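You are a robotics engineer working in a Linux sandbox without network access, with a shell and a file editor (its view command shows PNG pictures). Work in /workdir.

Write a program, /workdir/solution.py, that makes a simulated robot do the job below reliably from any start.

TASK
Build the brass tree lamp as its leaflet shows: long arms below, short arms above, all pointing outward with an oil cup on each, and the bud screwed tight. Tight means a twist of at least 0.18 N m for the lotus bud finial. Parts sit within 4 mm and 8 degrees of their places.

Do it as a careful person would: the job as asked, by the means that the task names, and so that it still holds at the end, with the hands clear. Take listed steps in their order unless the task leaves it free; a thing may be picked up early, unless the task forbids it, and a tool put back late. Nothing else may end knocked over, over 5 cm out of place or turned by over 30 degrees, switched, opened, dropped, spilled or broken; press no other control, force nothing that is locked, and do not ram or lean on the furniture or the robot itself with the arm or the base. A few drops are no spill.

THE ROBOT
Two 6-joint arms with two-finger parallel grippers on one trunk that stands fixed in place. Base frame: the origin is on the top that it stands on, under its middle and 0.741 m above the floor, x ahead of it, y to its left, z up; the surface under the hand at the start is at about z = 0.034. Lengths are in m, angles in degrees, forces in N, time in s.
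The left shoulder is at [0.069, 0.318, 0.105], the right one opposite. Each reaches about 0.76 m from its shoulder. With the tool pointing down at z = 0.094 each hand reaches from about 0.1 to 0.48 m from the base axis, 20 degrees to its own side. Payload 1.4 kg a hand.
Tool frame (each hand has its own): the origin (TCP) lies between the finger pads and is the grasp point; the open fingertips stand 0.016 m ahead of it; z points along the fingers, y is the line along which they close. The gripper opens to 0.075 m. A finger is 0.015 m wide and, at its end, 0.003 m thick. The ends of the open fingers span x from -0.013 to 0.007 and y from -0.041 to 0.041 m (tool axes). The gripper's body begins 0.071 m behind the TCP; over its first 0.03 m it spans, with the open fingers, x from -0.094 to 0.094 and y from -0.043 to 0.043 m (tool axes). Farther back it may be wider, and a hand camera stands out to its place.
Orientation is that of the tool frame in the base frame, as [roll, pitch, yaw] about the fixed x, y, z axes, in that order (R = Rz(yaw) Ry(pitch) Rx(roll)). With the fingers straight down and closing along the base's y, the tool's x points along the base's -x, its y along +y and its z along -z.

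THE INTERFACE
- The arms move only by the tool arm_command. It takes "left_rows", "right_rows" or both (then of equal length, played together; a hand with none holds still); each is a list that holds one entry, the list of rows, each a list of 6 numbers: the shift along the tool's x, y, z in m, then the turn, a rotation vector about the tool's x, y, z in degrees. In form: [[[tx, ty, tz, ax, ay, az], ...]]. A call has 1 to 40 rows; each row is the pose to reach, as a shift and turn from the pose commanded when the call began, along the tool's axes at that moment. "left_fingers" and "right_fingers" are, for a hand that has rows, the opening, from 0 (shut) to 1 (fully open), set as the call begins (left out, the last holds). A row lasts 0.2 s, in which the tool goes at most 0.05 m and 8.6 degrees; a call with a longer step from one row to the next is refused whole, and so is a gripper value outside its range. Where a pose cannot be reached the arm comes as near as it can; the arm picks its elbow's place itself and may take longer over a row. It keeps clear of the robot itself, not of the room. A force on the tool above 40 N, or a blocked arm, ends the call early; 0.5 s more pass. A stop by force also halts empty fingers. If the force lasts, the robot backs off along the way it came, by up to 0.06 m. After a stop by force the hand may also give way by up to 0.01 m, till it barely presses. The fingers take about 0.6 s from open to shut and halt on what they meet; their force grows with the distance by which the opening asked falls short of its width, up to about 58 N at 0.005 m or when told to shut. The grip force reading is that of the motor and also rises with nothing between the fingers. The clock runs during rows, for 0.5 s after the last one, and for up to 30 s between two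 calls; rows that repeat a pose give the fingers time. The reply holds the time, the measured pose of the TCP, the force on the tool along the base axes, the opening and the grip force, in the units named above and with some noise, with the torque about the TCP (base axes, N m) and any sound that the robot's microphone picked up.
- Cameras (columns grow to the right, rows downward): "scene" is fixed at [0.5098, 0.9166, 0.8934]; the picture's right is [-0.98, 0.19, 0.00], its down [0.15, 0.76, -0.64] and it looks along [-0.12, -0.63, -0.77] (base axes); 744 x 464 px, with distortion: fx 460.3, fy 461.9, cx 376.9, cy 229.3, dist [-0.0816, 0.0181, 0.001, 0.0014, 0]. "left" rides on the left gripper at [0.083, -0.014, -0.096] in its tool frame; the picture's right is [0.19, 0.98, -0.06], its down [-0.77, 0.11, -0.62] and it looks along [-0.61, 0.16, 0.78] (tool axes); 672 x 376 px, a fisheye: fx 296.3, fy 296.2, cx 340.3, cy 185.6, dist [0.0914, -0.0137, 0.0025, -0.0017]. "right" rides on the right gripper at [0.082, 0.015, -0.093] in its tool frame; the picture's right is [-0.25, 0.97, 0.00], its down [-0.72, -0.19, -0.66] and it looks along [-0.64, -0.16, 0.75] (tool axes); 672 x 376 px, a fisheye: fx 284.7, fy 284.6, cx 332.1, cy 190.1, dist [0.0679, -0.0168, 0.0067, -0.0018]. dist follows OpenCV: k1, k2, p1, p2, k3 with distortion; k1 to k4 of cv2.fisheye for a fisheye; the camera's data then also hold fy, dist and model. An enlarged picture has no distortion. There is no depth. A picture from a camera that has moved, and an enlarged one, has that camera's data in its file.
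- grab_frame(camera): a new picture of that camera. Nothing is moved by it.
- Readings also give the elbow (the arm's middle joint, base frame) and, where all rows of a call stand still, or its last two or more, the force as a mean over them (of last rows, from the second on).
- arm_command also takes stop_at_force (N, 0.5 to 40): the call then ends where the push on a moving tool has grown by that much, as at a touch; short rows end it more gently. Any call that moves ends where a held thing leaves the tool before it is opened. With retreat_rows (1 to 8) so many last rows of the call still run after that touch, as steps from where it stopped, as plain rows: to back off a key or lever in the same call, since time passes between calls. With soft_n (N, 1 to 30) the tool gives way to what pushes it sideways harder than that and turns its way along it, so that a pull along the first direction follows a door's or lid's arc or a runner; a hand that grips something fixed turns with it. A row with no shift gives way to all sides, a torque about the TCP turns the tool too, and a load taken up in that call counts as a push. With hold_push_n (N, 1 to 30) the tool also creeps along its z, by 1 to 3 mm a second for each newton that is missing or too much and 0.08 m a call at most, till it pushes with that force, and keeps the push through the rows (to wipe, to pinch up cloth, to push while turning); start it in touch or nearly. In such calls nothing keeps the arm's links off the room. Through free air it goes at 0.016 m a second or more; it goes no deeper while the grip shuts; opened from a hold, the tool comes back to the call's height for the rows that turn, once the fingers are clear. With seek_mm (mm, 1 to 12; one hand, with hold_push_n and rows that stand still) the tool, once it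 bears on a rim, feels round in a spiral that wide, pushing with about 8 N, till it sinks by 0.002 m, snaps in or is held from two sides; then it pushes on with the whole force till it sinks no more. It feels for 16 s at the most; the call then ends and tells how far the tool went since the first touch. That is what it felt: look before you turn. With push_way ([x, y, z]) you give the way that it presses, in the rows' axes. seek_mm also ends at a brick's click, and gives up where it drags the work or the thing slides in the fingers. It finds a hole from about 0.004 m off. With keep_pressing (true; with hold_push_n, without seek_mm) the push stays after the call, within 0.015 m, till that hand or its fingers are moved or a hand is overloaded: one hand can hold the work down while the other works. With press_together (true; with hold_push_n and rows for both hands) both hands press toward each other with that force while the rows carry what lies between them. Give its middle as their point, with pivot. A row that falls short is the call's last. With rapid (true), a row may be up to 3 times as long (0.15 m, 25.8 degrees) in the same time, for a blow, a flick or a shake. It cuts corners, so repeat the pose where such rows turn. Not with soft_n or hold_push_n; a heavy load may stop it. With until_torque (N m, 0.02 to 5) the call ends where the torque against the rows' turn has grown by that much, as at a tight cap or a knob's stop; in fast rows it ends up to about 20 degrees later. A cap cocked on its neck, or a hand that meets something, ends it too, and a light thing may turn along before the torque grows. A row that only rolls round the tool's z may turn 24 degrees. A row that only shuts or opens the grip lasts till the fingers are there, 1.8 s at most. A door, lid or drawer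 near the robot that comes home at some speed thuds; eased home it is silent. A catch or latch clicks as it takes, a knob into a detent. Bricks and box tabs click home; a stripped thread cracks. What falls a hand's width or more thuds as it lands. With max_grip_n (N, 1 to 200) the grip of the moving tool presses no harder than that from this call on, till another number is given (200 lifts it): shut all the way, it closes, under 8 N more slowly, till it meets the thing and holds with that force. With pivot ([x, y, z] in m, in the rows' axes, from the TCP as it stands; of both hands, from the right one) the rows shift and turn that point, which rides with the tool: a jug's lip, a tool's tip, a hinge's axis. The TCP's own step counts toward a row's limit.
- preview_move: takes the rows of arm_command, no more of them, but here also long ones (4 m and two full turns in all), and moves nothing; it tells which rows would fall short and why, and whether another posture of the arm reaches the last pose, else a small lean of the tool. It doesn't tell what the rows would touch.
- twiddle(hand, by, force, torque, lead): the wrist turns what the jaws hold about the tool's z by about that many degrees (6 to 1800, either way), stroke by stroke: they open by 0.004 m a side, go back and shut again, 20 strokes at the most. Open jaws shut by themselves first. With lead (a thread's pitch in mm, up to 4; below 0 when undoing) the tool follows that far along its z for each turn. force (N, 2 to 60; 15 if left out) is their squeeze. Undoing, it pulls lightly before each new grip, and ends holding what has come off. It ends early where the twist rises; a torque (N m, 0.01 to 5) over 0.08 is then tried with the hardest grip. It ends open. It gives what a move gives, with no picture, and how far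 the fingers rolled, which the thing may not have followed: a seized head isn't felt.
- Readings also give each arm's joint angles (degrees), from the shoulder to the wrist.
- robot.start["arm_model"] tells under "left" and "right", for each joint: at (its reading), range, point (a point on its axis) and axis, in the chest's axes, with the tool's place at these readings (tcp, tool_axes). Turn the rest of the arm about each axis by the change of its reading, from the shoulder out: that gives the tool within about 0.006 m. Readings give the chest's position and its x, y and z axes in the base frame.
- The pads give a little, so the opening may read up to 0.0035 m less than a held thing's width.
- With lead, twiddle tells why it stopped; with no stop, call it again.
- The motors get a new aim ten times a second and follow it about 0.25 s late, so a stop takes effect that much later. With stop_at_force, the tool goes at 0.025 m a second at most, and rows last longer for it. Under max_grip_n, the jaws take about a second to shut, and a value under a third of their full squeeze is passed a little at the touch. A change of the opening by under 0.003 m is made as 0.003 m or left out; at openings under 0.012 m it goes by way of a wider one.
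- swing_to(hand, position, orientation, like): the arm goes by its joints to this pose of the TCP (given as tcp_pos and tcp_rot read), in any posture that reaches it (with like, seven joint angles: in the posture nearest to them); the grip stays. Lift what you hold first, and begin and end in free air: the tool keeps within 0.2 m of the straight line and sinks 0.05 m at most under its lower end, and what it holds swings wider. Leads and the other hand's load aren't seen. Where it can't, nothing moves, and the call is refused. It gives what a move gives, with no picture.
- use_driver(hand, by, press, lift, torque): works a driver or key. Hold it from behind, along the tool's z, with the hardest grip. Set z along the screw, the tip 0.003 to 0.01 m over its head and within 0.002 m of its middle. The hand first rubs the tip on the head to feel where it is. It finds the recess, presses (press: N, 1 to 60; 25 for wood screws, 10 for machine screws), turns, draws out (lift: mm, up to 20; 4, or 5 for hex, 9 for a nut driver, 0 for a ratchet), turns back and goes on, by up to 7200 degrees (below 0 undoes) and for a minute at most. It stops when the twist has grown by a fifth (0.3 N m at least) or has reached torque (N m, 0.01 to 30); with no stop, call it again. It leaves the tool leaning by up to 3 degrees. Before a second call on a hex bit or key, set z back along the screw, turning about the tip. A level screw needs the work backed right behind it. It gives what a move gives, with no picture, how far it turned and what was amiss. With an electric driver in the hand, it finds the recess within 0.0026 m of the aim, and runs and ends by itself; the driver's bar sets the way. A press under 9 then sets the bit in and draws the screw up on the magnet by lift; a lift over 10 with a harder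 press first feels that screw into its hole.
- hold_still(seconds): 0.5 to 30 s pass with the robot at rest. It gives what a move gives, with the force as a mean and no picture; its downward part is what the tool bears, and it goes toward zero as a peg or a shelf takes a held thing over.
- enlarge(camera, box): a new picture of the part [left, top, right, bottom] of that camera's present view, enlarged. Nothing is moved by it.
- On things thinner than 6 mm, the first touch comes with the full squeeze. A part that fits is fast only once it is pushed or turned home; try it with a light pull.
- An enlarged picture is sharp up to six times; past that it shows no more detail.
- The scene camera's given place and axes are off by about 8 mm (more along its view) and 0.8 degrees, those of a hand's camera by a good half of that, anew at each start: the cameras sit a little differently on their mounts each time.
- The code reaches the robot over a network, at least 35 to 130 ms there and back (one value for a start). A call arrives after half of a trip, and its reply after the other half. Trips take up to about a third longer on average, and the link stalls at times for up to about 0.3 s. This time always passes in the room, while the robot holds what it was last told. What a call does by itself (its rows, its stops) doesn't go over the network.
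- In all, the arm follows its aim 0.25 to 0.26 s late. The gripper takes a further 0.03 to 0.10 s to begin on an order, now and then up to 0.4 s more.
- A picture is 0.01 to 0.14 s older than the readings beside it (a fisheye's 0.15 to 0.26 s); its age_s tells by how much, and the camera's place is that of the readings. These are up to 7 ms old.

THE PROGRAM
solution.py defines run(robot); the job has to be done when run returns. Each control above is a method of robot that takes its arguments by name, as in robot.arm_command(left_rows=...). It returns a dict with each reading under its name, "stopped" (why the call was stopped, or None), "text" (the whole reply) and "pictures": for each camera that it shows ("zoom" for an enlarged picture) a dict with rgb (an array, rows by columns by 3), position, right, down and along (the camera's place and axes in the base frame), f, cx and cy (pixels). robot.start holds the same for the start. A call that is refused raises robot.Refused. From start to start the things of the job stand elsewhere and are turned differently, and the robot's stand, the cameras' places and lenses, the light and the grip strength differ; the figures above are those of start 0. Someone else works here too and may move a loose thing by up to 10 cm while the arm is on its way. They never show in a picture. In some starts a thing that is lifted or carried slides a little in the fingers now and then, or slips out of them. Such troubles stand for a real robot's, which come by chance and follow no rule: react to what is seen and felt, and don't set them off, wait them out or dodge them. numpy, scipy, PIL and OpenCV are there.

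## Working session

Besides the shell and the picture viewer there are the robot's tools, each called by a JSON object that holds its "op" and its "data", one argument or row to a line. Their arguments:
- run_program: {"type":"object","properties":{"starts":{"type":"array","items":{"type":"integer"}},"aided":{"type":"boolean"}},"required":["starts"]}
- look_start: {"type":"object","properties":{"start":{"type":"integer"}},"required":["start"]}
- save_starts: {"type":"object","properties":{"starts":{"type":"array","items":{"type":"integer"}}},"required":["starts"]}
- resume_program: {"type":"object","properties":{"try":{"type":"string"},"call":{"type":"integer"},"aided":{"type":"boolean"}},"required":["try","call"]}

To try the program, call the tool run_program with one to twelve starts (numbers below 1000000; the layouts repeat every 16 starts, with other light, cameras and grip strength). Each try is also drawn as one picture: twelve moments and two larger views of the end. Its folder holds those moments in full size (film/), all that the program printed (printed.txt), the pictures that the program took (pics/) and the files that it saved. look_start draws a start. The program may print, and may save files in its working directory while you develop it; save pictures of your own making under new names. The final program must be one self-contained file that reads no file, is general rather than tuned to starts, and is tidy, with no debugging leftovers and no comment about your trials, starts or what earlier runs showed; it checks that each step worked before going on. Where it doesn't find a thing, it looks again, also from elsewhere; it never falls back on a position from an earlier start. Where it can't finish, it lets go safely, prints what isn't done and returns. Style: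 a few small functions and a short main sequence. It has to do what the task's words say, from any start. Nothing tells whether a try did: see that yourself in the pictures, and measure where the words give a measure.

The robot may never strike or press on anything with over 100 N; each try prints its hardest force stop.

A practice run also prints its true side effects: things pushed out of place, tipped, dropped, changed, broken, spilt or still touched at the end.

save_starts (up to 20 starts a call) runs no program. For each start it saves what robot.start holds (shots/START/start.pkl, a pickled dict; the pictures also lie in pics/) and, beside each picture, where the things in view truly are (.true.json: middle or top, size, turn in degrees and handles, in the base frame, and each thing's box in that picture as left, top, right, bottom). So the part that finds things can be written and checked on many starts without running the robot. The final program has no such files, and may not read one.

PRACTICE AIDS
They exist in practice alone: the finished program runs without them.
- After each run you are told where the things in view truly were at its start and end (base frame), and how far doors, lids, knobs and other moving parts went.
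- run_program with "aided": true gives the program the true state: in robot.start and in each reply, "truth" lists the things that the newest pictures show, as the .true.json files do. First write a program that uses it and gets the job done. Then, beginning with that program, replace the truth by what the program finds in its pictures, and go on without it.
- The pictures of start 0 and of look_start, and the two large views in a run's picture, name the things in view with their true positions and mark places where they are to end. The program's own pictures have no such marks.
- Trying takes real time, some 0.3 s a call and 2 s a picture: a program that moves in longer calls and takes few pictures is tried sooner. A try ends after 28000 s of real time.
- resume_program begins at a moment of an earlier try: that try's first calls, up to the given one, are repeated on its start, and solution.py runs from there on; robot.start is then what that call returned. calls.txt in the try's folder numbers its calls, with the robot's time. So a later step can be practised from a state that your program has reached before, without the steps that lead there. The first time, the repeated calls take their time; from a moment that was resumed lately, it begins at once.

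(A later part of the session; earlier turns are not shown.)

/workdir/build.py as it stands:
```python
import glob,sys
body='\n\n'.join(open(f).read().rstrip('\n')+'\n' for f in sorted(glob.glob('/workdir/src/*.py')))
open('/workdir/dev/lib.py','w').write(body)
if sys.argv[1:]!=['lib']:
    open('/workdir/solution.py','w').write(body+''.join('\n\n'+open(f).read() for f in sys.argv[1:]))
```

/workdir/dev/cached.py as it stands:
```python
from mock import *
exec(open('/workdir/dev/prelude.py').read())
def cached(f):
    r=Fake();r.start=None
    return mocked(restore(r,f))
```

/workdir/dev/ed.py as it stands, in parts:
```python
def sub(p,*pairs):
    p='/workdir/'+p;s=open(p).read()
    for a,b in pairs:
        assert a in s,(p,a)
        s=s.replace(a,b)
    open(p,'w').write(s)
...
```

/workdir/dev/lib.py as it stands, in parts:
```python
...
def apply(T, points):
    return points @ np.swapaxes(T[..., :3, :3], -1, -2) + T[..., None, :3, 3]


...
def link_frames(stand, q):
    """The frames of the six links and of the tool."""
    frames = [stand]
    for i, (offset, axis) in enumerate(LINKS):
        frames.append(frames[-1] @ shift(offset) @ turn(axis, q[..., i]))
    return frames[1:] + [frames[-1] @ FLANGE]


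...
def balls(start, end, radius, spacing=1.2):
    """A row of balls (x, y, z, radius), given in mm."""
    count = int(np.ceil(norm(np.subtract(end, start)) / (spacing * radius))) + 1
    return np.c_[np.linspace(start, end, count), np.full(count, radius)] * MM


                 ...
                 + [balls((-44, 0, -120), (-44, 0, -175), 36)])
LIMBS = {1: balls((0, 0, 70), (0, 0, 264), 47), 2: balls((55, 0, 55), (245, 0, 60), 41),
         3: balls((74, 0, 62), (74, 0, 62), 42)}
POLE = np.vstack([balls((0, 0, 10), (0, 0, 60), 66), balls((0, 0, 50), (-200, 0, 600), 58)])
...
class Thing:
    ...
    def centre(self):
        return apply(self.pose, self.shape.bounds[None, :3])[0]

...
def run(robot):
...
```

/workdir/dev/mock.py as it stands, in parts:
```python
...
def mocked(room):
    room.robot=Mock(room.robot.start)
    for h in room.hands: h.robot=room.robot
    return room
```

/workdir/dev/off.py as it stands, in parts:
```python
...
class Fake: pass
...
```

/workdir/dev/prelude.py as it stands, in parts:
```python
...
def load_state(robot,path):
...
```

```bash
cd /workdir && cat src/50_shapes.py src/58_find.py
```

```text
# ---------------------------------------------------------------- shapes, as rings of points in mm

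def loft(outline, profile):
    """The outline, scaled and raised as each (scale, height) of the profile says."""
    return np.array([np.c_[np.multiply(outline, k), np.full(len(outline), z)] for k, z in profile])


def polygon(count, angle=0):
    return turn(Z, angle + np.arange(count) * 360 / count)[:, :2, 0]


ROUND, SQUARE = polygon(28), polygon(4, 45) / np.sqrt(2)


def slab(length, width, height, rounding):
    corners = [c * [length - 2 * rounding, width - 2 * rounding] + rounding * polygon(16, 90 * i)[:5]
               for i, c in enumerate(SQUARE)]
    return loft(np.vstack(corners), [(1, 0), (1, height)])


def bends(*way):
    return CubicSpline(np.linspace(0, 1, len(way)), [(x, 0, z) for x, z in way])


LONG_ARM = bends((0.5, 6), (5.9, 14.9), (13.9, 18.2), (30.3, 18), (46, 11.1), (59.3, 7.5), (75.6, 8.8),
                 (83.6, 14.1), (88, 23))
SHORT_ARM = bends((0.5, 6), (5.1, 13), (11, 18), (19.2, 18.4), (25.8, 13.8), (33.9, 8), (44.5, 8.2),
                  (50.5, 12.3), (54, 23))


def refine(rows, step):
    """More rows between the given ones, so that no point moves more than a step between two."""
    return np.concatenate([np.linspace(a, b, int(norm(b - a, axis=-1).max() / step) + 2)
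                           for a, b in zip(rows, rows[1:])])


def faces(rings):
    """Outward normals of a loft's sides, and the normals of its rings."""
    after = np.roll(rings, -1, 1)
    sides = unit(np.cross(after[1:] - rings[:-1], rings[1:] - after[:-1]))
    lids = unit(np.cross(rings, after).sum(1))
    return sides, lids * np.sign(lids[0] @ (rings[1] - rings[0]).mean(0))


class Shape:
    """A body made of lofts. `drawn` lofts only add edges; `filling` ones only add volume."""

    def __init__(self, lofts, drawn=(), filling=()):
        self.size, self.solids, edges, skin = 1, [], [], []
        for rings in (MM * rings for rings in [*lofts, *drawn]):
            sides, lids = faces(rings)
            capped = np.concatenate([0 * sides[:1] - lids[0], sides, 0 * sides[:1] + lids[-1]])
            edges += [np.stack([rings, np.roll(rings, -1, 1), capped[:-1], capped[1:]], 2),
                      np.stack([rings[:-1], rings[1:], np.roll(sides, 1, 1), sides], 2)]
        self.edges = np.concatenate([e.reshape(-1, 4, 3) for e in edges])
        for rings in (MM * rings for rings in [*lofts, *filling]):
            (sides, lids), centres = faces(rings), rings.mean(1, keepdims=True)
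            normals = np.concatenate([sides, -lids[:-1, None], lids[1:, None]], 1)
            anchors = np.concatenate([rings[:-1], centres[:-1], centres[1:]], 1)
            self.solids.append((normals, (normals * anchors).sum(-1)))
            closed = refine(np.concatenate([0 * rings[:1] + centres[0], rings,
                                            0 * rings[:1] + centres[-1]]), 1.5 * MM).swapaxes(0, 1)
            skin.append(refine(np.concatenate([closed, closed[:1]]), 1.5 * MM).reshape(-1, 3))
        self.skin = thin(np.vstack(skin), 1.5 * MM)
        self.cloud = thin(self.skin, 2 * MM if np.ptp(self.skin) < 0.15 else 3 * MM)
        middle = (self.skin.min(0) + self.skin.max(0)) / 2
        self.bounds = np.r_[middle, norm(self.skin - middle, axis=1).max()]
        self.hull = thin(self.skin[ConvexHull(self.skin).vertices], 3 * MM)
        self.balls = np.insert(thin(self.skin, 9 * MM), 3, 2 * MM, axis=1)

    def sized(self, factor):
        shape = copy(self)
        for name in ("size", "skin", "cloud", "bounds", "hull", "balls"):
            setattr(shape, name, getattr(self, name) * factor)
        shape.edges = self.edges * np.array([factor, factor, 1, 1])[:, None]
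        shape.solids = [(normals, offsets * factor) for normals, offsets in self.solids]
        return shape

    def hides(self, points, eye):
        """Whether the body lies between each point and the eye."""
        hidden = np.zeros(len(points), bool)
        for normals, offsets in self.solids:
            depth, rate = offsets[..., None] - 0.2 * MM - normals @ points.T, normals @ (eye - points).T
            way = depth / (rate + 1e-15)
            enter, leave = np.where(rate < 0, way, 0).max(1), np.where(rate < 0, 1, way).min(1)
            hidden |= (enter < leave).any(0)
        return hidden

    def outline(self, eye, step):
        """Points a step apart on the edges that show to an eye, the ways square to those edges
        and to the line of sight, and which of the points lie on the silhouette."""
        a, b, left, right = self.edges.swapaxes(0, 1)
        seen = [(normal * (eye - a)).sum(1) > 0 for normal in (left, right)]
        rim = seen[0] != seen[1]
        lengths = norm(b - a, axis=1) * (rim | seen[0] & ((left * right).sum(1) < 0.8))
        marks = np.arange(step / 2, lengths.sum() - step / 4, step)
        i = np.searchsorted(np.cumsum(lengths), marks)
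        points = b[i] + (a - b)[i] * ((np.cumsum(lengths)[i] - marks) / lengths[i])[:, None]
        return points, unit((b - a)[i]), rim[i]


def cross_shape(length, hub, bore, socket):
    height, half, tip = 22, 8.2, length / 2
    lobe = np.vstack([[(hub / 2, -half)], [tip - 2, 2 - half] + 2 * polygon(16, -90)[:5]])
    lobe = np.vstack([lobe, lobe[::-1] * [1, -1], [(hub / 2, hub / 2)]])
    quarters = turn(Z, [0, 90, 180, 270])[:, :2, :2]
    holes = [bore * SQUARE] + [8.5 * SQUARE + socket * R[:, 0] for R in quarters]
    outlines = [np.vstack([lobe @ R.T for R in quarters])] + [hole[::-1] for hole in holes]
    return Shape([], [loft(outline, [(1, 0), (1, height)]) for outline in outlines],
                 [slab(length, 2 * half, height, 2), slab(2 * half, length, height, 2),
                  loft(SQUARE, [(hub, 0), (hub, height)])])


def arm_shape(curve):
    tube = [curve(t) + 4.2 * polygon(16) @ [Y, np.cross(unit(curve(t, 1)), Y)] for t in np.linspace(0, 1, 25)]
    pin = loft(ROUND, [(4, 20), (10.5, 25), (10.5, 28), (3.5, 28), (3.5, 34.4), (1, 40)])
    return Shape([loft(SQUARE, [(5, -21), (8, -19.5), (8, 0), (10, 0), (10, 9)]), np.array(tube),
                  pin + curve(1) * X])


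def make_shapes():
    half = [(12.4, 0), (12.4, 3), (11.3, 7.7), (11.3, 20), (11.7, 21), (16.1, 25.5), (16.9, 29.5)]
    return {
        "foot": Shape([
            loft(polygon(64), [(75.5, -0.5), (75.5, 6.7), (66.1, 11.6), (48.4, 20.8), (20, 30.7)]),
            loft(ROUND, [(20, 31), (13, 39), (21, 48), (19, 51.3), (12, 57), (16, 63), (16, 66)]),
            loft(SQUARE, [(12, 66), (12, 142.9), (8, 145.0)]),
            loft(polygon(4) / np.sqrt(2), [(8, 144), (8, 167.7), (5.7, 168.9)]),
            loft(ROUND, [(2.9, 168), (2.9, 182.3), (2, 184)])]),
        "large cross": cross_shape(54.5, 21.8, 12.8, 19),
        "small cross": cross_shape(50, 17.0, 8.8, 16.8),
        "long arm": arm_shape(LONG_ARM),
        "short arm": arm_shape(SHORT_ARM),
        "cup": Shape([loft(ROUND, [(11.5, 0), (11.5, 2), (8, 6), (8, 12), (15, 16), (19.5, 22),
                                   (20.0, 28.9), (21.3, 31)])],
                     [loft(ROUND[::-1], [(18, 24), (18.5, 31)])]),
        "spacer": Shape([loft(ROUND, half + [(r, 59 - z) for r, z in half[-2::-1]])],
                        [loft(8.5 * ROUND[::-1], [(1, 0), (1, 59)])]),
        "bud": Shape([loft(ROUND, [(10.3, 0), (10.4, 15), (8.4, 15.5), (7.4, 23.6), (10.5, 28),
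                                   (15.1, 36), (15.5, 45.3), (11.7, 55.2), (4.8, 65.4), (1.4, 73.3)])],
                     [loft(ROUND[::-1], [(3, 0), (3, 10)])]),
        "large block": Shape([slab(180, 124, 24.0, 0.5)]),
        "small block": Shape([slab(180, 90, 24.0, 0.5)]),
    }
# ---------------------------------------------------------------- finding things on the table

# How each kind may rest on the table: its tilts about its own x and then about the level y.
RESTS = {"foot": [(0, 0)], "large block": [(0, 0), (90, 0)], "small block": [(0, 0), (90, 0)],
         "large cross": [(0, 0), (90, 45), (90, 0)], "small cross": [(0, 0), (90, 45), (90, 0)],
         "long arm": [(88, -4), (-88, -4), (0, 0)], "short arm": [(88, -6), (-88, -6), (0, 0)],
         "cup": [(0, 0), (72, 0), (180, 0)], "spacer": [(0, 0), (81, 0)], "bud": [(82, 0), (0, 0)]}
VOXEL = np.array([2, 2, 4]) * MM


def rests(kind, shape):
    for tilt, lean in RESTS[kind]:
        rest = turn(Y, lean) @ turn(X, tilt)
        yield shift(-apply(rest, shape.skin)[:, 2].min() * Z) @ rest


class Volume:
    """A grid over the table that holds how brassy each place looks, averaged over the views."""

    def __init__(self, room, views, cells):
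        self.corner = np.r_[cells.min(0)[:2] - 0.02, room.height + VOXEL[2] / 2]
        size = np.ceil((np.ptp(cells, axis=0)[:2] + 0.04) / VOXEL[:2]).astype(int)
        sums = np.zeros((24, *size, 2), np.float32)
        for view, block in product(views, [thing for thing in room.things if "block" in thing.kind]):
            view.mask_wood(apply(block.pose, block.shape.edges[:, 0]))
        for view in views:
            rays = (grid(*map(np.arange, view.rgb.shape[:2]))[..., ::-1] - view.centre) / view.f
            steep = -(rays @ view.pose[2, :2] + view.pose[2, 2]) / np.sqrt(1 + (rays**2).sum(2))
            weight = ((steep - 0.25).clip(0)**2 * (view.filled & ~view.fingers)
                      * np.where(view.colours == OTHER, 0.3, 1))
            image = np.float32(np.dstack([weight * np.array([0, 0, 0.55, 1])[view.colours], weight]))
            for k, layer in enumerate(sums):
                layer += view.plan_view(image, self.corner + k * VOXEL * Z, VOXEL[0], size)
        self.value = np.moveaxis(sums[..., 0] / (sums[..., 1] + 0.02), 0, 2).copy()

    def steps(self, offsets):
        """How far apart in the flattened grid places are that differ by the offsets."""
        return np.rint(offsets / VOXEL).astype(int) @ self.value.strides // self.value.itemsize

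    def at(self, points):
        return self.value.take(self.steps(points - self.corner), mode="clip")

    def matches(self, shape, rest, spots):
        """Poses of a shape, resting so with a middle point on each spot and turned as fits best
        there, and by how much the inside of each is brassier than its surroundings."""
        inside = apply(rest, shape.cloud)
        inside = inside[inside[:, 2] < 0.09]
        count, off = (80, 7 * MM) if shape.bounds[3] < 0.08 else (250, 18 * MM)
        around = RNG.choice(inside, 4000) + unit(RNG.normal(size=(4000, 3)) * [1, 1, 0]) * off
        around = around[cKDTree(inside).query(around)[0] > 0.65 * off][:2 * count]
        around = around[~shape.hides(apply(inv(rest), around), inv(rest)[:3, 2])][:count]
        middle = inside[norm(inside - inside.mean(0), axis=1).argmin()]
        spots = spots[self.at(spots + middle * Z) > 0.3]
        turns = turn(Z, np.arange(0, 360, 9)) @ shift(-middle * [1, 1, 0])
        pattern = apply(turns, np.vstack([RNG.choice(inside, len(around)), around])) - VOXEL * Z / 2
        origins = self.steps(spots + VOXEL * Z / 2 - self.corner)
        signs = np.repeat(np.float32([1, -1]), len(around)) / len(around)
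        scores = np.array([signs @ self.value.take(p[:, None] + origins, mode="clip") for p in self.steps(pattern)])
        return shift(spots) @ turns[scores.argmax(0)] @ rest, scores.max(0)


def leeway(frame, *sizes):
    """Moves by which a thing may be off, of these sizes along and about a frame's axes."""
    return unscrew(frame @ screw(np.diag(sizes) / 100) @ inv(frame)) * 100


def level(thing, slide, spin, lift, tilt):
    centre = shift(thing.shape.bounds[:3])
    centre[:3, :3] = thing.pose[:3, :3].T
    return leeway(centre, slide, slide, lift, tilt, tilt, spin)


def best_views(thing, views, count):
    """The views that show the thing best, from different sides."""
    points = thing.skin[::len(thing.skin) // 30]
    rays = np.array([view.eye for view in views]) - points.mean(0)
    worth = [np.mean(v.shows(points) & (v.pixel(v.colours, v.project(points)) != OTHER)) for v in views]
    worth, chosen = np.power(worth, 4) / norm(rays, axis=1)**2, []
    while len(chosen) < count and worth.max() > 0.2:
        chosen.append(views[worth.argmax()])
        worth *= norm(unit(rays) - unit(rays[worth.argmax()]), axis=1).clip(0, 0.6) / 0.6
    return chosen


def overlaps(thing, others):
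    points = thing.skin[::len(thing.skin) // 80]
    near = [other.skin[::4] for other in others if norm((other.pose - thing.pose)[:3, 3]) < 0.25]
    return bool(near) and np.mean(cdist(points, np.vstack(near)).min(1) < 4 * MM) > 0.2


def guesses(room, volume, kinds):
    """Where the brass in the volume suggests things of the kinds."""
    places = volume.corner * [1, 1, 0] + grid(*map(np.arange, volume.value.shape[:2]), [0])[:, :, 0] * VOXEL
    volume.value[places @ room.ahead > room.edge - 2 * MM] = 0
    for known in room.things:
        if "block" not in known.kind:
            low = known.cloud[known.cloud[:, 2] < room.height + 0.035] * [1, 1, 0]
            volume.value[cKDTree(low).query(places, distance_upper_bound=3 * MM)[0] < 1] = 0
    spots = places[volume.value.max(2) > 0.3] + room.height * Z
    for kind in dict.fromkeys(kinds):
        shape, ranked = room.shapes[kind], []
        for rest in rests(kind, shape):
            poses, scores = volume.matches(shape, rest, thin(spots, np.ptp(shape.skin) / 35))
            centres = apply(poses, shape.bounds[None, :3])[:, 0]
            for _ in range(kinds.count(kind) + 2):
                if len(scores) and scores.max() > 0.1:
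                    ranked.append((scores.max(), Thing(kind, shape, poses[scores.argmax()])))
                    scores[norm(centres - centres[scores.argmax()], axis=1) < 0.6 * shape.bounds[3]] = 0
        yield from (thing for _, thing in sorted(ranked, key=lambda r: -r[0])[:kinds.count(kind) + 3])


def fit_guess(thing, views, others):
    """The foot gives the size of all things. The volume does not show how its post is turned."""
    if "block" in thing.kind:
        fit({thing: level(thing, 8 * MM, 5, MM, 0.2)}, views, others)
    elif thing.kind == "foot":
        fit({thing: level(thing, 5 * MM, 0.1, MM, 0.2)}, views, others, 0.04)
        turned = [Thing("foot", thing.shape, thing.pose @ turn(Z, angle)) for angle in range(0, 90, 15)]
        for foot in turned:
            fit({foot: level(foot, MM, 5, MM, 0.2)}, views, others, 0.005)
        return max(turned, key=lambda foot: foot.quality)
    else:
        fit({thing: level(thing, 3 * MM, 20 if "cross" in thing.kind else 5, MM, 2)}, views, others)
    return thing


def find(room, views, volume, kinds):
    """Add to the room those things of the kinds that the views show, the clearest first."""
    kinds = list(kinds)
    for least in (0.6, 0.5, 0.4, 0.33):
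        tried = [fit_guess(thing, chosen, room.things) for thing in guesses(room, volume, kinds)
                 if not overlaps(thing, room.things) and (chosen := best_views(thing, views, 4))]
        for thing in sorted(tried, key=lambda thing: -thing.quality):
            if thing.kind in kinds and thing.quality > least and not overlaps(thing, room.things):
                room.things.append(thing)
                kinds.remove(thing.kind)
```

```bash
cd /workdir && ls runs | tail -12; ls runs/033_*; ls runs/033_*/pics | head -40; ls -lt view | head -10; cat dev/probe.py | head -80; cat dev/main_p.py
```

```text
029_start17
029_start18
029_start20
030_start16
030_start17
030_start18
030_start20
030_start21
030_start23
031_start20
032_start20
033_start20
calls.txt
film
film.png
pics
printed.txt
probe.pkl
solution.py
000_left.json
000_left.png
000_right.json
000_right.png
000_scene.json
000_scene.png
284_zoom.json
284_zoom.png
285_zoom.json
285_zoom.png
286_zoom.json
286_zoom.png
290_zoom.json
290_zoom.png
291_zoom.json
291_zoom.png
292_zoom.json
292_zoom.png
298_zoom.json
298_zoom.png
299_zoom.json
299_zoom.png
300_zoom.json
300_zoom.png
305_zoom.json
305_zoom.png
306_zoom.json
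306_zoom.png
307_zoom.json
307_zoom.png
total 11396
-rw-r--r-- 1 agent agent  394058 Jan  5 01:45 m.png
-rw-r--r-- 1 agent agent 1886473 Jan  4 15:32 a.png
-rw-r--r-- 1 agent agent 1702334 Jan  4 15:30 s0.png
-rw-r--r-- 1 agent agent 1993094 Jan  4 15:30 m3.png
-rw-r--r-- 1 agent agent 2018104 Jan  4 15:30 m2.png
-rw-r--r-- 1 agent agent 1886816 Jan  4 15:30 m1.png
-rw-r--r-- 1 agent agent 1777271 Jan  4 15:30 m0.png
from cached import *
import re
room=cached(20);L,R=room.hands
out,pics=pickle.load(open('/workdir/runs/033_start20/probe.pkl','rb'))
def names(h): return ['finger']*(2*len(FINGER))+['palm']*(len(PALM)-3)+['wm']*3+['cam']*(len(h.palm)-len(PALM))+sum([[f'l{i}']*len(l) for i,l in LIMBS.items()],[])
data=[]
for n,qs,o,mq,mo,t in out:
    m=re.search(r'\(row (\d+): ([^;)]*)',t);k=int(m[1])-1 if m else len(qs)
    data.append((qs,k,m and m[2],o,mq,mo))
def pairs(q,o,mq,mo):
    a=np.vstack([L.body(mq,mo),L.base,POLE,R.base]);b=R.body(q,o)[:-sum(map(len,LIMBS.values()))];b=R.body(q,o)
    nb2=len(L.base)-30;na=names(L)+['base']*nb2+['plate']*30+['pole']*len(POLE)+['own']*nb2+['ownplate']*30;nb=names(R)
    D=cdist(a[:,:3],b[:,:3])-a[:,3:]-b[:,3];D[-len(R.base):,-sum(map(len,LIMBS.values())):]=1;best={}
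    for i,j in zip(*np.nonzero(D<.1)): best[na[i],nb[j]]=min(best.get((na[i],nb[j]),1),D[i,j])
    return best
if __name__=='__main__':
    print(Counter(d[2] for d in data));S={}
    for qs,k,why,o,mq,mo in data:
        b=pairs(qs[min(k,len(qs)-1)],o,mq,mo)
        if b: key=min(b,key=b.get);S.setdefault((str(why)[-10:],)+key,[]).append(round(b[key]*1e3))
    for k,v in sorted(S.items()): print(*k,sorted(v))
    ims=[]
    for rgb,pose,f,c,q in pics:
        im=rgb.copy();b=moved(inv(pose),np.vstack([L.body(q,.02)[2*len(FINGER):],L.base[:2]]));mask=np.zeros(im.shape[:2],np.uint8)
        rim=unit(RNG.normal(size=(300,3)))
        for s in b[b[:,2]>.08]:
            p=s[:3]+s[3]*rim;cv2.fillConvexPoly(mask,cv2.convexHull((p[:,:2]/p[:,2:]*f+c).astype(np.int32)),1)
        cv2.drawContours(im,cv2.findContours(mask,cv2.RETR_LIST,cv2.CHAIN_APPROX_NONE)[0],-1,(255,0,0),1);ims.append(cv2.resize(im,None,fx=.65,fy=.65,interpolation=cv2.INTER_AREA))
    cv2.imwrite('/workdir/view/m.png',np.vstack([np.hstack(ims[:2]),np.hstack(ims[2:])])[...,::-1])
import re
def run(robot):
    room=restore(robot);rise(room);L,R=room.hands;out=[];pics=[]
    def probe(h,goal):
        q=np.linspace(h.q,goal,80);sp=Space(room,h,-1,room.things)
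        body=h.body(q,h.opening);m=h.mate
        g=np.minimum(ball_gap(body,np.vstack([m.body(m.q,m.opening),m.base,POLE])),sp.gaps(q)[:,2:4].min(1))
        if not (g<-.0).any() or h.slack(q[10:]).min()<0: return
        j=np.argmax(g<-.0);i=np.nonzero(g[:j]>.09)[0]
        if not len(i): return
        i=i[-1];qs=np.vstack([np.linspace(q[0],q[i],9)[1:],np.linspace(q[i],q[j],31)[1:]])
        rows=unscrew(inv(h.aim)@h.tool(h.unbent(qs)))
        try: t=robot.preview_move(**{h.name+'_rows':[rows.tolist()]})['text']
        except robot.Refused as e: return
        out.append((h.name,qs,h.opening,m.q,m.opening,t));return True
    def many(h,n,f=lambda T:True):
        k=0;G=RNG.uniform(*.9*LIMITS,(150000,6));TT=h.tool(G);ok=(TT[:,2,3]>.01)&(TT[:,0,3]>-.02)&(TT[:,2,3]<.5);it=zip(G[ok],TT[ok])
        for _ in iter(lambda t0=time.time():time.time()-t0>25,True):
            g,T=next(it,(None,None))
            if g is None: break
            if T[2,3]<.01 or T[0,3]<-.02 or not f(T): continue
            b=h.body(g,h.opening)
            if (b[:,2]-b[:,3]).min()<room.height: continue
            k+=bool(probe(h,g))
            if k>=n: break
    for o in (.02,.055):
        R.set_fingers(o)
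        many(R,25,lambda T:norm(T[:3,3]-[.12,.25,.02])<.12)
        many(R,20,lambda T:norm(T[:3,3]-[.1,-.28,.02])<.16)
    R.set_fingers(.02);L.set_fingers(.02)
    for ql in ([-36.7, 35, -48.2, 40, 15.0, -27.2],[-25, 5, 17, -24.2, -38.9, -60.5],[-70, -10, 20, 10, 50, 60.5],[-20,45,-55,10,0,0]):
        travel(room,L,np.array(ql,float))
        b=L.body(L.q,L.opening)
        many(R,40,lambda T:cdist(b[::5,:3],T[None,:3,3]).min()<.15 or cdist(b[-12:,:3],T[None,:3,3]).min()<.15)
        pickle.dump((out,pics),open('probe.pkl','wb'))
    print(len(out),out[0][-1][:400])
    for ql in ([0,45,-50,10,0,60],[-45,20,-10,20,0,-60]):
        try:
            travel(room,R,PARKED);travel(room,L,np.array(ql,float))
            pts=np.array([f[:3,3] for f in link_frames(L.stand,L.q)[2:4]]);eyes=[]
            for k in range(2):
                travel(room,R,vantage(room,R,pts,eyes,[L.q+[-8,0,0,0,0,0],L.q+[0,-6,0,0,0,0],L.q]));v=R.look_round();eyes.append(v.eye)
                pics.append((v.rgb,v.pose,v.f,v.centre,L.q))
        except Setback as e: print(e,R.reply['text'][-300:])
    pickle.dump((out,pics),open('probe.pkl','wb'))
```

```bash
cd /workdir/dev && export OMP_NUM_THREADS=1 && cat ed.py && python3 - <<'E'
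from ed import *
sub('20_arm', '''LIMBS = {1: balls((0, 0, 70), (0, 0, 264), 47), 2: balls((55, 0, 55), (245, 0, 60), 41),
         3: balls((74, 0, 62), (74, 0, 62), 42)}''', '''ELBOW = np.vstack([balls((0, y, 0), (85, y, 60), 40) for y in (-28, 28)])
LIMBS = {1: balls((0, 0, 70), (0, 0, 264), 47), 2: np.vstack([ELBOW, balls((110, 0, 58), (245, 0, 60), 46)]),
         3: balls((74, 0, 62), (74, 0, 62), 42)}''')
E
cd .. && python3 build.py lib && cd dev && python3 probe.py
```

```text
def sub(p,*pairs):
    p='/workdir/'+p;s=open(p).read()
    for a,b in pairs:
        assert a in s,(p,a)
        s=s.replace(a,b)
    open(p,'w').write(s)
def cut(p,a,b,new):
    p='/workdir/'+p;s=open(p).read();i=s.index(a);j=s.index(b,i+1) if b else len(s)
    open(p,'w').write(s[:i]+new+s[j:])
Counter({None: 155, 'the arm would meet the other arm': 83, "the arm would meet the robot's body": 12})
 other arm base cam [-1, 3]
 other arm base finger [-10, -6, -6, -5, -3, 0, 1, 2, 3, 3, 5, 6, 7, 10]
 other arm base palm [-6, -1, 4, 8, 10, 13]
 other arm cam finger [9]
 other arm finger wm [9, 13]
 other arm l1 finger [9, 33, 48]
 other arm l1 palm [7, 25]
 other arm l2 cam [-2, -1, 5, 7, 10, 15]
 other arm l2 finger [-5, -2, -2, -1, 1, 1, 2, 2, 4, 5, 6, 7, 11, 11, 12, 12, 13, 15, 17, 17, 22, 23, 28]
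 other arm l2 l3 [6, 10]
 other arm l2 palm [-7, -5, 19]
 other arm l3 finger [-3, 0, 1, 1, 2, 7, 7, 11]
 other arm l3 l2 [-1, 4]
 other arm l3 l3 [-3]
 other arm palm finger [-4]
 other arm palm wm [-3]
 other arm wm finger [-4, -4, -3, 1, 6, 9]
None base cam [-9, -3, -3, -3, 0]
None base finger [-7, -6, -5, -3, -2]
None base palm [-2, -1]
None base wm [-9, -2]
None cam finger [-8, -7, -3, -3, -3, -2, -1, -1, -1, -1, -1, -1, 0, 0]
None cam l3 [-4, 0, 0]
None cam palm [-5, -5, -2, -1]
None cam wm [-4]
None finger cam [-7, -4, -4, -4, -3, -2, -2, -1, -1, -1, -1, 0]
None finger finger [-5, -4, -4, -4, -3, -3, -2, -2, -2, -1, -1, 0, 0, 0]
None finger palm [-6, -4, -3, -2, -2, -1, 0, 0]
None l1 finger [-1]
None l1 l3 [-3, -1]
None l2 cam [-3, -2]
None l2 finger [-3, 0]
None l2 l3 [-1]
None l2 palm [-7, -6, -2, -1]
None l3 cam [-2]
None l3 finger [-8, -6, -4, -4, -3, -3, -1, -1, -1, -1, 0]
None l3 wm [-2]
None own cam [-3, -2, -2, -2, -2, -2, -1, -1, 0, 0, 6, 7, 9, 14, 15, 17, 20, 20, 22, 22, 27, 28, 28]
None own finger [-3, 29]
None own palm [-3, -1, 0, 0]
None palm cam [-6, -6, -5, -3, -2, -2, -1, -1, -1, -1, -1, 0]
None palm finger [-3, -2, -1, -1, -1, 0, 0]
None palm l3 [-1]
None palm palm [-4]
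None pole cam [-4]
None pole finger [-1]
None pole l2 [-6, -6, 0]
None pole l3 [-6]
None pole wm [-3, -1]
None wm finger [-3, -1]
bot's body own finger [-1, -1, 0, 3, 6, 16, 22, 29]
bot's body own palm [4]
bot's body plate finger [2, 21]
bot's body pole l2 [2]Traceback (most recent call last):
  File "<stdin>", line 2, in <module>
  File "/workdir/dev/ed.py", line 2, in sub
    p='/workdir/'+p;s=open(p).read()
                      ~~~~^^^
FileNotFoundError: [Errno 2] No such file or directory: '/workdir/20_arm'
```

```bash
cd /workdir/dev && export OMP_NUM_THREADS=1 && python3 - <<'E'
from ed import *
sub('src/20_arm.py', ('''LIMBS = {1: balls((0, 0, 70), (0, 0, 264), 47), 2: balls((55, 0, 55), (245, 0, 60), 41),
         3: balls((74, 0, 62), (74, 0, 62), 42)}''', '''ELBOW = np.vstack([balls((0, y, 0), (85, y, 60), 40) for y in (-28, 28)])
LIMBS = {1: balls((0, 0, 70), (0, 0, 264), 47), 2: np.vstack([ELBOW, balls((110, 0, 58), (245, 0, 60), 46)]),
         3: balls((74, 0, 62), (74, 0, 62), 42)}'''))
E
cd .. && python3 build.py lib && cd dev && python3 probe.py | grep -v None
```

```text
 other arm base cam [-1, 3]
 other arm base finger [-10, -6, -6, -5, -3, 0, 1, 2, 3, 3, 5, 6, 7, 10]
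 other arm base palm [-6, -1, 4, 8, 10, 13]
 other arm cam finger [9]
 other arm finger wm [9, 13]
 other arm l2 cam [-17, -17, -8, -6, 0, 11]
 other arm l2 finger [-22, -17, -14, -13, -10, -9, -8, -6, -4, -4, -3, -2, -1, 2, 5, 6, 6, 7, 7, 8, 10, 12, 12, 18, 27]
 other arm l2 l3 [-20, 0]
 other arm l2 palm [-16, -11, -9, 1, 4, 14]
 other arm l2 wm [-16]
 other arm l3 finger [-3, 0, 1, 1, 2, 7, 11]
 other arm l3 l2 [-6, -1]
 other arm l3 l3 [-3]
 other arm palm finger [-4]
 other arm palm wm [-3]
 other arm wm finger [-4, -4, -3, 1, 6, 9]
bot's body own finger [-1, -1, 0, 3, 6, 16, 22, 29]
bot's body own palm [4]
bot's body plate finger [2, 21]
bot's body pole l2 [-3]
```

View /workdir/view/m.png

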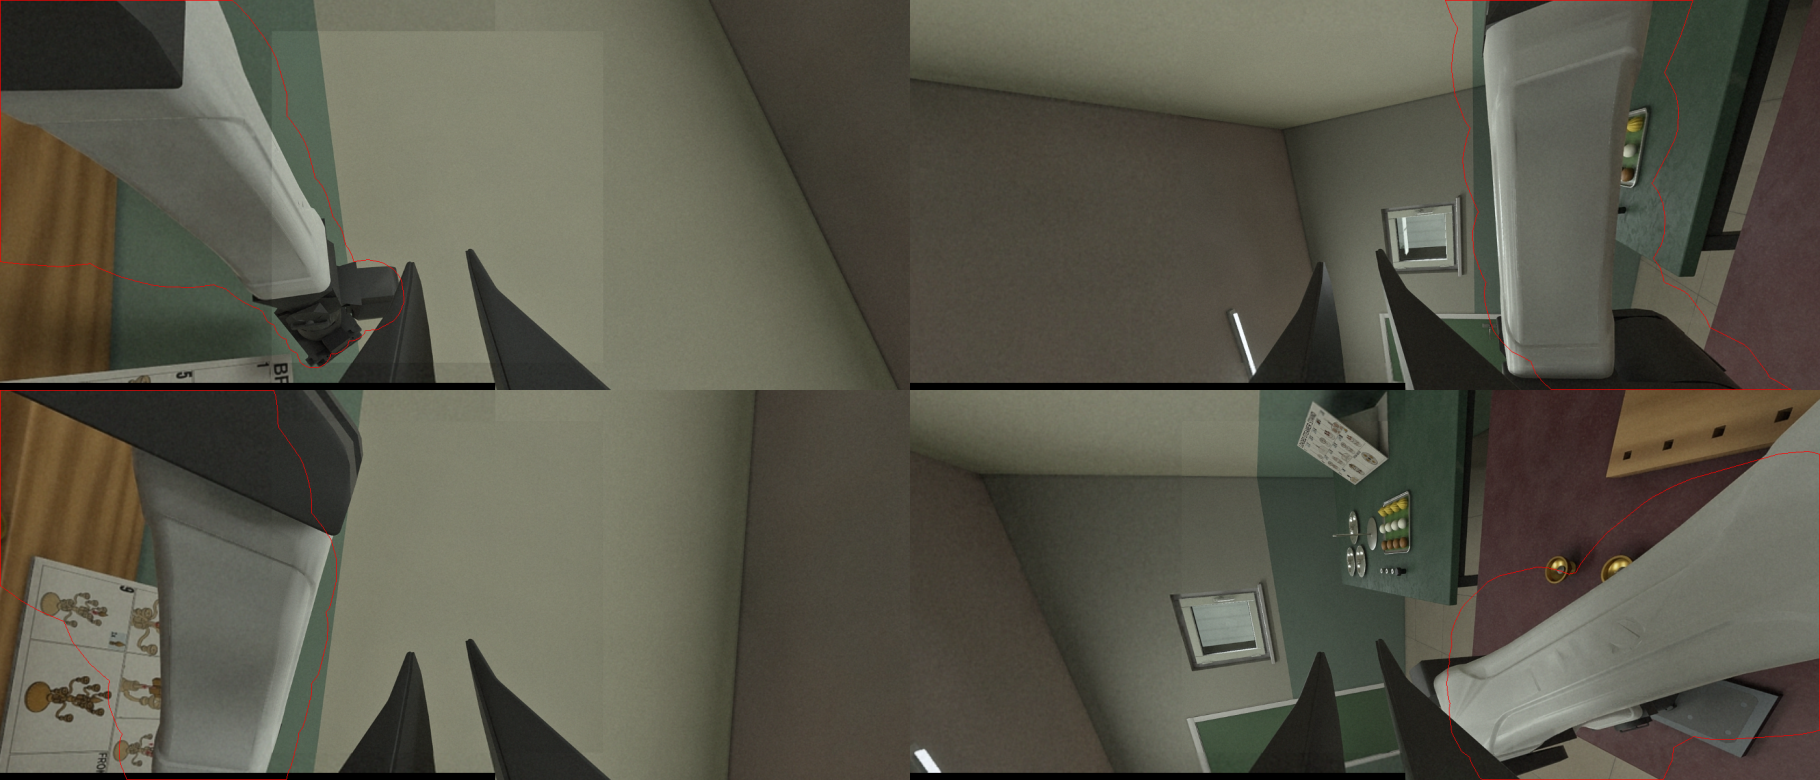

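```bash
cd /workdir && cat dev/trace.py; cat dev/story.sh; grep -n -B12 -A8 "leant" runs/030_start21/log.txt | cut -c1-260 | head -80
```

```text
LOG=open('log.txt','w');T0=time.time();NPIC=[0];NFIT=[0]
def log(*a): print('%4.0f'%(time.time()-T0),*a,file=LOG,flush=True)
_vinit=View.__init__
def vinit(self,hand,picture): _vinit(self,hand,picture);self.picture=picture
View.__init__=vinit
_fit=fit
def pack(t): return (t.kind,t.pose,t.shape.size)
def fit(spreads,views,others=(),sizes=0,at_odds=False):
    if sys._getframe(1).f_code.co_name=='fit_guess': return _fit(spreads,views,others,sizes)
    pre=[(pack(t),s) for t,s in spreads.items()]
    _fit(spreads,views,others,sizes,at_odds);NFIT[0]+=1
    vs=[dict(name=v.hand.name,rgb=cv2.imencode('.png',v.rgb)[1],f=v.f,centre=v.centre,pose=v.pose,opening=v.opening,other_arm=v.other_arm,hand=(v.hand.mount,v.hand.palm,v.hand.grey,v.hand.table_hue)) for v in views]
    pickle.dump((pre,[(t.pose,t.quality) for t in spreads],[pack(t) for t in others if t not in spreads],vs),open(f'fit{NFIT[0]}.pkl','wb'))
    log(f'  fit{NFIT[0]}',*[f'{t.kind} q{t.quality:.2f} {np.round((t.pose-p[1])[:3,3]*1e3,1)} {np.round(unscrew(t.pose@inv(p[1]))[3:],1)}' for t,(p,_) in zip(spreads,pre)])
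def traced(f):
    def g(*a,**k):
        log(f.__name__,*[getattr(x,'name',None) or getattr(x,'kind','') for x in a if hasattr(x,'name') or hasattr(x,'kind')])
        return f(*a,**k)
    return g
for _n in 'pick hand_over insert put_down drag screw_down review_lamp inspect look_about shelve first_look'.split():
    if _n in globals(): globals()[_n]=traced(globals()[_n])
_glide=Hand.glide
def glide(self,*goals,**k):
    _glide(self,*goals,**k);c=sys._getframe(1).f_code.co_name
    log('    glide',c,np.round((self.pose-goals[-1])[:3,3]*1e3,1),np.round(unscrew(self.pose@inv(goals[-1]))[3:],1),'z%.1f'%(self.pose[2,3]*1e3),'F',self.read('ft_force'),'T',self.read('torque'))
Hand.glide=glide
_sf=Hand.set_fingers
def sf(self,o,**k): _sf(self,o,**k);log('    fingers',self.name,'%.1f -> %.1f'%(o*1e3,self.opening*1e3),self.read('grip_force'),'F',self.read('ft_force'))
Hand.set_fingers=sf
_cmd=Hand.command
def cmd(self,aims,**k):
    try: _cmd(self,aims,**k)
    finally:
        extra=[l for l in self.reply['text'].split('\n') if l and not l.startswith(('left_','right_','time_s','chest','left joints','right joints'))]
        if extra: log('    TEXT',extra,self.q.round(1).tolist(),self.mate.q.round(1).tolist())
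Hand.command=cmd
_setback=Setback.__init__
def sbi(self,*a): _setback(self,*a);log('SETBACK',*a)
Setback.__init__=sbi
_work=work;NW=[0,0]
def work(room):
    NW[0]+=1;NW[1]+=room.failures>0
    if room.things: save_state(room,f'state{NW[0]}.pkl')
    log('WORK',NW[0],'t',room.hands[0].reply.get('time_s'),'cpu %.0f'%time.process_time())
    if NW[1]>22 or NW[0]>60: room.failures=99;raise Setback('dev limit')
    return _work(room)
#!/bin/bash
# compact story of a traced run
for d in "$@"; do echo "== $d"; grep -v -e '  glide' -e '  fingers' -e '  fit' -e '  TEXT' /workdir/runs/$d/log.txt | awk '{$1="";print}' | sed 's/ WORK \([0-9]*\).*/|\1/; s/long arm/LA/; s/short arm/SA/; s/large cross/LX/; s/small cross/SX/; s/ left/ L/; s/ right/ R/; s/hand_over.*/ho/; s/SETBACK the /!!/; s/SETBACK /!!/; s/insert \(.\).*/ins\1/; s/pick \(.\) /\1:/' | cut -c1-60 | tr '\n' ',' | sed 's/, /,/g;s/,|/ |/g'; echo; done
893-3217   fit199 cup q0.01 [1.6 7.2 0.9] [ 0.1  0.2 -0.1]
894-3217   fit200 cup q0.02 [1.9 8.  1. ] [1.3 0.4 0.1]
895-3217   fit201 cup q0.02 [1.8 8.2 1. ] [1.5 0.4 0.2]
896-3217   fit202 cup q0.13 [42.2 17.1  9.3] [ 4.2 -0.  -1.3]
897-3217   fit203 cup q0.13 [39.3 20.1  9.4] [-0.8 -4.8 -3.1]
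898-3217 SETBACK the cup is not where it should be
899-3217 WORK 40 t 2550.3 cpu 414
900-3217 look_about
901-3252 shelve cup
902-3259 drag left cup
903-3265     fingers left 0.0 -> 0.0 44.3 F [0.  0.3 0.5]
904-3269   fit204 cup q0.96 [ 1.4  2.1 -2.9] [ 0.5  1.1 -0.4]
905:3281     TEXT ['the left forearm leant on something, up to 30 N'] [1.1, 72.4, -53.9, 9.2, 4.4, 64.7] [1.5, -41.7, -0.5, 62.0, -1.4, 0.1]
906-3281     glide settle [0.9 7.9 8.8] [-0.1 -0.7  0.8] z37.1 F [-1.2  2.3  1.6] T [0.03 0.04 0.01]
907:3294     TEXT ['the left forearm leant on something, up to 35 N', 'hardest press of base, trunk or arm so far: 35 N'] [0.8, 72.9, -53.9, 9.3, 4.2, 65.0] [1.6, -41.7, -0.5, 62.0, -1.5, 0.1]
908-3294     glide settle [0.8 4.4 2.9] [ 0.1 -0.1  0.2] z31.3 F [-3.8  2.1  2. ] T [-0.02 -0.01 -0.01]
909:3309     TEXT ['the left forearm leant on something, up to 36 N', 'hardest press of base, trunk or arm so far: 35 N'] [0.0, 73.7, -53.4, 8.7, 4.3, 65.1] [1.6, -41.7, -0.5, 62.0, -1.5, 0.1]
910-3309     glide settle [ 0.3 -4.8 -8.5] [ 0.2  0.6 -0.4] z19.9 F [-1.8  1.1  0.2] T [ 0.03  0.02 -0.03]
911:3321     TEXT ['the left forearm leant on something, up to 6 N', 'hardest press of base, trunk or arm so far: 35 N'] [0.0, 73.6, -53.4, 9.0, 4.2, 64.9] [1.5, -41.7, -0.5, 62.0, -1.4, 0.1]
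912-3321     glide settle [-0.2 -5.8 -8.9] [-0.   0.8 -0.5] z19.4 F [2.2 0.1 0.1] T [ 0.01  0.01 -0.02]
913:3337     TEXT ['the left forearm leant on something, up to 14 N', 'hardest press of base, trunk or arm so far: 35 N'] [0.3, 75.8, -55.7, 10.3, 4.1, 64.8] [1.5, -41.7, -0.5, 62.0, -1.4, 0.1]
914-3337     glide drag [-0.7 -1.8 -6.1] [-0.1  0.6 -0.2] z5.5 F [ 1.3  0.5 -0.6] T [ 0.02  0.   -0.02]
915:3346     TEXT ['the left forearm leant on something, up to 5 N', 'heard: thud', 'hardest press of base, trunk or arm so far: 35 N'] [8.1, 55.0, -22.6, -6.7, -2.9, 69.0] [1.5, -41.7, -0.5, 62.0, -1.4, 0.1]
916-3346     TEXT ['hardest press of base, trunk or arm so far: 35 N'] [8.2, 54.9, -22.3, -6.9, -2.9, 69.1] [1.5, -41.7, -0.5, 62.0, -1.4, 0.1]
917-3346     glide drag [-1.3 -7.4 -5.5] [-0.1  0.3 -0.5] z56.1 F [ 0.4 -0.6  0. ] T [-0.01 -0.03 -0.01]
918-3346 WORK 41 t 2615.6 cpu 425
919-3346 look_about
920-3349     TEXT ['hardest press of base, trunk or arm so far: 35 N'] [0.0, -42.3, 0.9, 60.7, -0.3, 0.3] [1.6, -41.7, -0.5, 62.0, -1.5, 0.1]
921-3350     TEXT ['hardest press of base, trunk or arm so far: 35 N'] [1.6, -41.7, -0.5, 62.0, -1.5, 0.1] [0.0, -42.3, 0.9, 60.6, -0.3, 0.3]
922-3353     TEXT ['hardest press of base, trunk or arm so far: 35 N'] [21.1, 16.9, -30.5, 55.7, -39.8, -47.0] [1.6, -41.7, -0.5, 62.0, -1.5, 0.1]
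923-3357     TEXT ['hardest press of base, trunk or arm so far: 35 N'] [6.3, 28.1, -33.3, 45.3, -9.6, -106.0] [1.5, -41.7, -0.5, 62.0, -1.4, 0.1]
```

```bash
cd /workdir/dev && export OMP_NUM_THREADS=1 && cat prelude.py cached.py | head -120; cat states.py
```

```text
import time,pickle,os,sys
np.set_printoptions(precision=2,suppress=True,linewidth=200)
def restore(robot,f=None):
    c=pickle.load(open(f"/workdir/cache/{f or os.getcwd().split('start')[-1]}.pkl",'rb'))
    if robot.start is None: robot.start=c['start']
    room=Room(robot);room.height,room.ahead,room.edge,room.size=c['height'],c['ahead'],c['edge'],c['size'];room.cruise=OVER_PARTS
    room.shapes={k:s.sized(room.size) for k,s in make_shapes().items()}
    room.things=[Thing(k,room.shapes[k],T) for k,T in c['things']]
    for h,(e,g,t) in zip(room.hands,c['hands']): h.set_errors(e);h.grey,h.table_hue=g,t
    return room
def rise(room):
    for hand in room.hands:
        hand.anchor();hand.sweep(hand.q + [0, -12, -10, 0, 0, 0]);hand.sweep([hand.q[0], *PARKED[1:]])
    for hand in room.hands: travel(room,hand,PARKED)
def save_state(room,name):
    ix={t:i for i,t in enumerate(room.things)}
    pickle.dump(([(t.kind,t.pose,t.seat and (ix[t.seat[0]],t.seat[1]),t.lost) for t in room.things],[(ix.get(h.load),h.grip,h.opening,h.bracket,h.lens,h.errors,h.grey,h.table_hue) for h in room.hands],(room.height,room.ahead,room.edge,room.size),{k:v for k,v in room.hands[0].reply.items() if k!='pictures'}),open(name,'wb'))
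def load_state(robot,path):
    ts,hs,r,reply=pickle.load(open(path,'rb'))
    robot.start=dict(robot.start or reply,pictures={'left':hs[0][4],'right':hs[1][4]})
    room=Room(robot);room.height,room.ahead,room.edge,room.size=r;room.cruise=OVER_PARTS
    room.shapes={k:s.sized(room.size) for k,s in make_shapes().items()}
    room.things=[Thing(t[0],room.shapes[t[0]],t[1]) for t in ts]
    for t,(_,_,s,l) in zip(room.things,ts): t.seat=s and (room.things[s[0]],s[1]);t.lost=l
    for h,(l,h.grip,h.opening,h.bracket,_,e,h.grey,h.table_hue) in zip(room.hands,hs):
        h.set_errors(e);h.load=None if l is None else room.things[l];h.forget_aim()
        back=(h.bracket@[0,0,-.014,1])[:3]/MM;h.palm=np.vstack([PALM,balls(back,back,21),balls(back,(-15,0,-135),11)])
    return room
from mock import *
exec(open('/workdir/dev/prelude.py').read())
def cached(f):
    r=Fake();r.start=None
    return mocked(restore(r,f))
"""python3 states.py RUN kind n0 n1 : map of how the far part moved over WORK states"""
from zmap import *
run=sys.argv[1];ims=[]
for n in map(int,sys.argv[2:]):
    r=Fake();r.start=None
    room=mocked(load_state(r,f'/workdir/runs/{run}/state{n}.pkl'));t=far(room)
    if not ims: c=copy(t)
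    h=room.hands[0];im=zdraw(room,c,label=f'{n}',extra=[[(h.pose@shift(FINGERTIP*Z))[:3,3],(h.pose@shift(-.07*Z))[:3,3]]]);ims.append(cv2.resize(im,(330,330),interpolation=cv2.INTER_AREA))
while len(ims)%5: ims.append(0*ims[0])
cv2.imwrite('/workdir/view/m.png',np.vstack([np.hstack(ims[i:i+5]) for i in range(0,len(ims),5)])[...,::-1])
```

```bash
cd /workdir/dev && export OMP_NUM_THREADS=1 && cat >> cached.py <<'E'
def state(run,n):
    r=Fake();r.start=None
    room=mocked(load_state(r,f'/workdir/runs/{run}/state{n}.pkl'))
    room.places=np.array([(*t.centre[:2],room.height) for t in cached(run.split('start')[1]).things]) if os.path.exists(f"/workdir/cache/{run.split('start')[1]}.pkl") else None
    return room
E
python3 - <<'E'
from cached import *
room=state('030_start21',40);L=room.hands[0]
for q in ([1.1, 72.4, -53.9, 9.2, 4.4, 64.7],[0.0, 73.7, -53.4, 8.7, 4.3, 65.1],[0.3, 75.8, -55.7, 10.3, 4.1, 64.8]):
    F=link_frames(L.stand,np.array(q))
    print('elbow',F[2][:3,3],'wrist',F[3][:3,3])
    for t in room.lamp:
        for i in (1,2):
            p=apply(inv(F[i]),t.cloud);d=cdist(p,LIMBS[i][:,:3])-LIMBS[i][:,3]
            if d.min()<.02: print(t.kind,t.centre.round(3),i,(p[d.min(1).argmin()]*1e3).round(),round(d.min()*1e3))
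E
grep -n "cup\|foot" ../runs/030_start21/printed.txt | head; ls ../runs/030_start21/film
```

```text
elbow [0.33 0.31 0.18] wrist [0.58 0.31 0.16]
short arm [0.37 0.2  0.16] 2 [ 36. -79.   4.] 14
cup [0.37 0.22 0.19] 2 [ 29. -68.  32.] 2
elbow [0.33 0.3  0.18] wrist [0.58 0.3  0.15]
cup [0.31 0.23 0.12] 1 [ 40. -46. 220.] 14
cup [0.31 0.23 0.12] 2 [  5. -49. -52.] 16
short arm [0.37 0.2  0.16] 2 [ 37. -73.  12.] 7
cup [0.37 0.22 0.19] 2 [ 28. -64.  30.] -2
elbow [0.34 0.3  0.17] wrist [0.59 0.3  0.14]
cup [0.31 0.23 0.12] 1 [ 31. -47. 221.] 10
cup [0.31 0.23 0.12] 2 [ -1. -51. -44.] 10
short arm [0.37 0.2  0.16] 2 [ 31. -75.  19.] 7
cup [0.37 0.22 0.19] 2 [ 24. -66.  38.] 2
1:Setback: the cup has moved
3:Setback: the cup is not where it should be
5:Setback: the cup is not where it should be
9:Setback: the cup is not where it should be
10:Setback: the cup has moved
12:Not done: 1 x bud not fitted, 1 x cup not fitted, the bud's twist is 0.00 N m.
00_0s.png
01_103s.png
02_177s.png
03_372s.png
04_704s.png
05_968s.png
06_1329s.png
07_1647s.png
08_2252s.png
09_3079s.png
10_3413s.png
11_3803s.png
```

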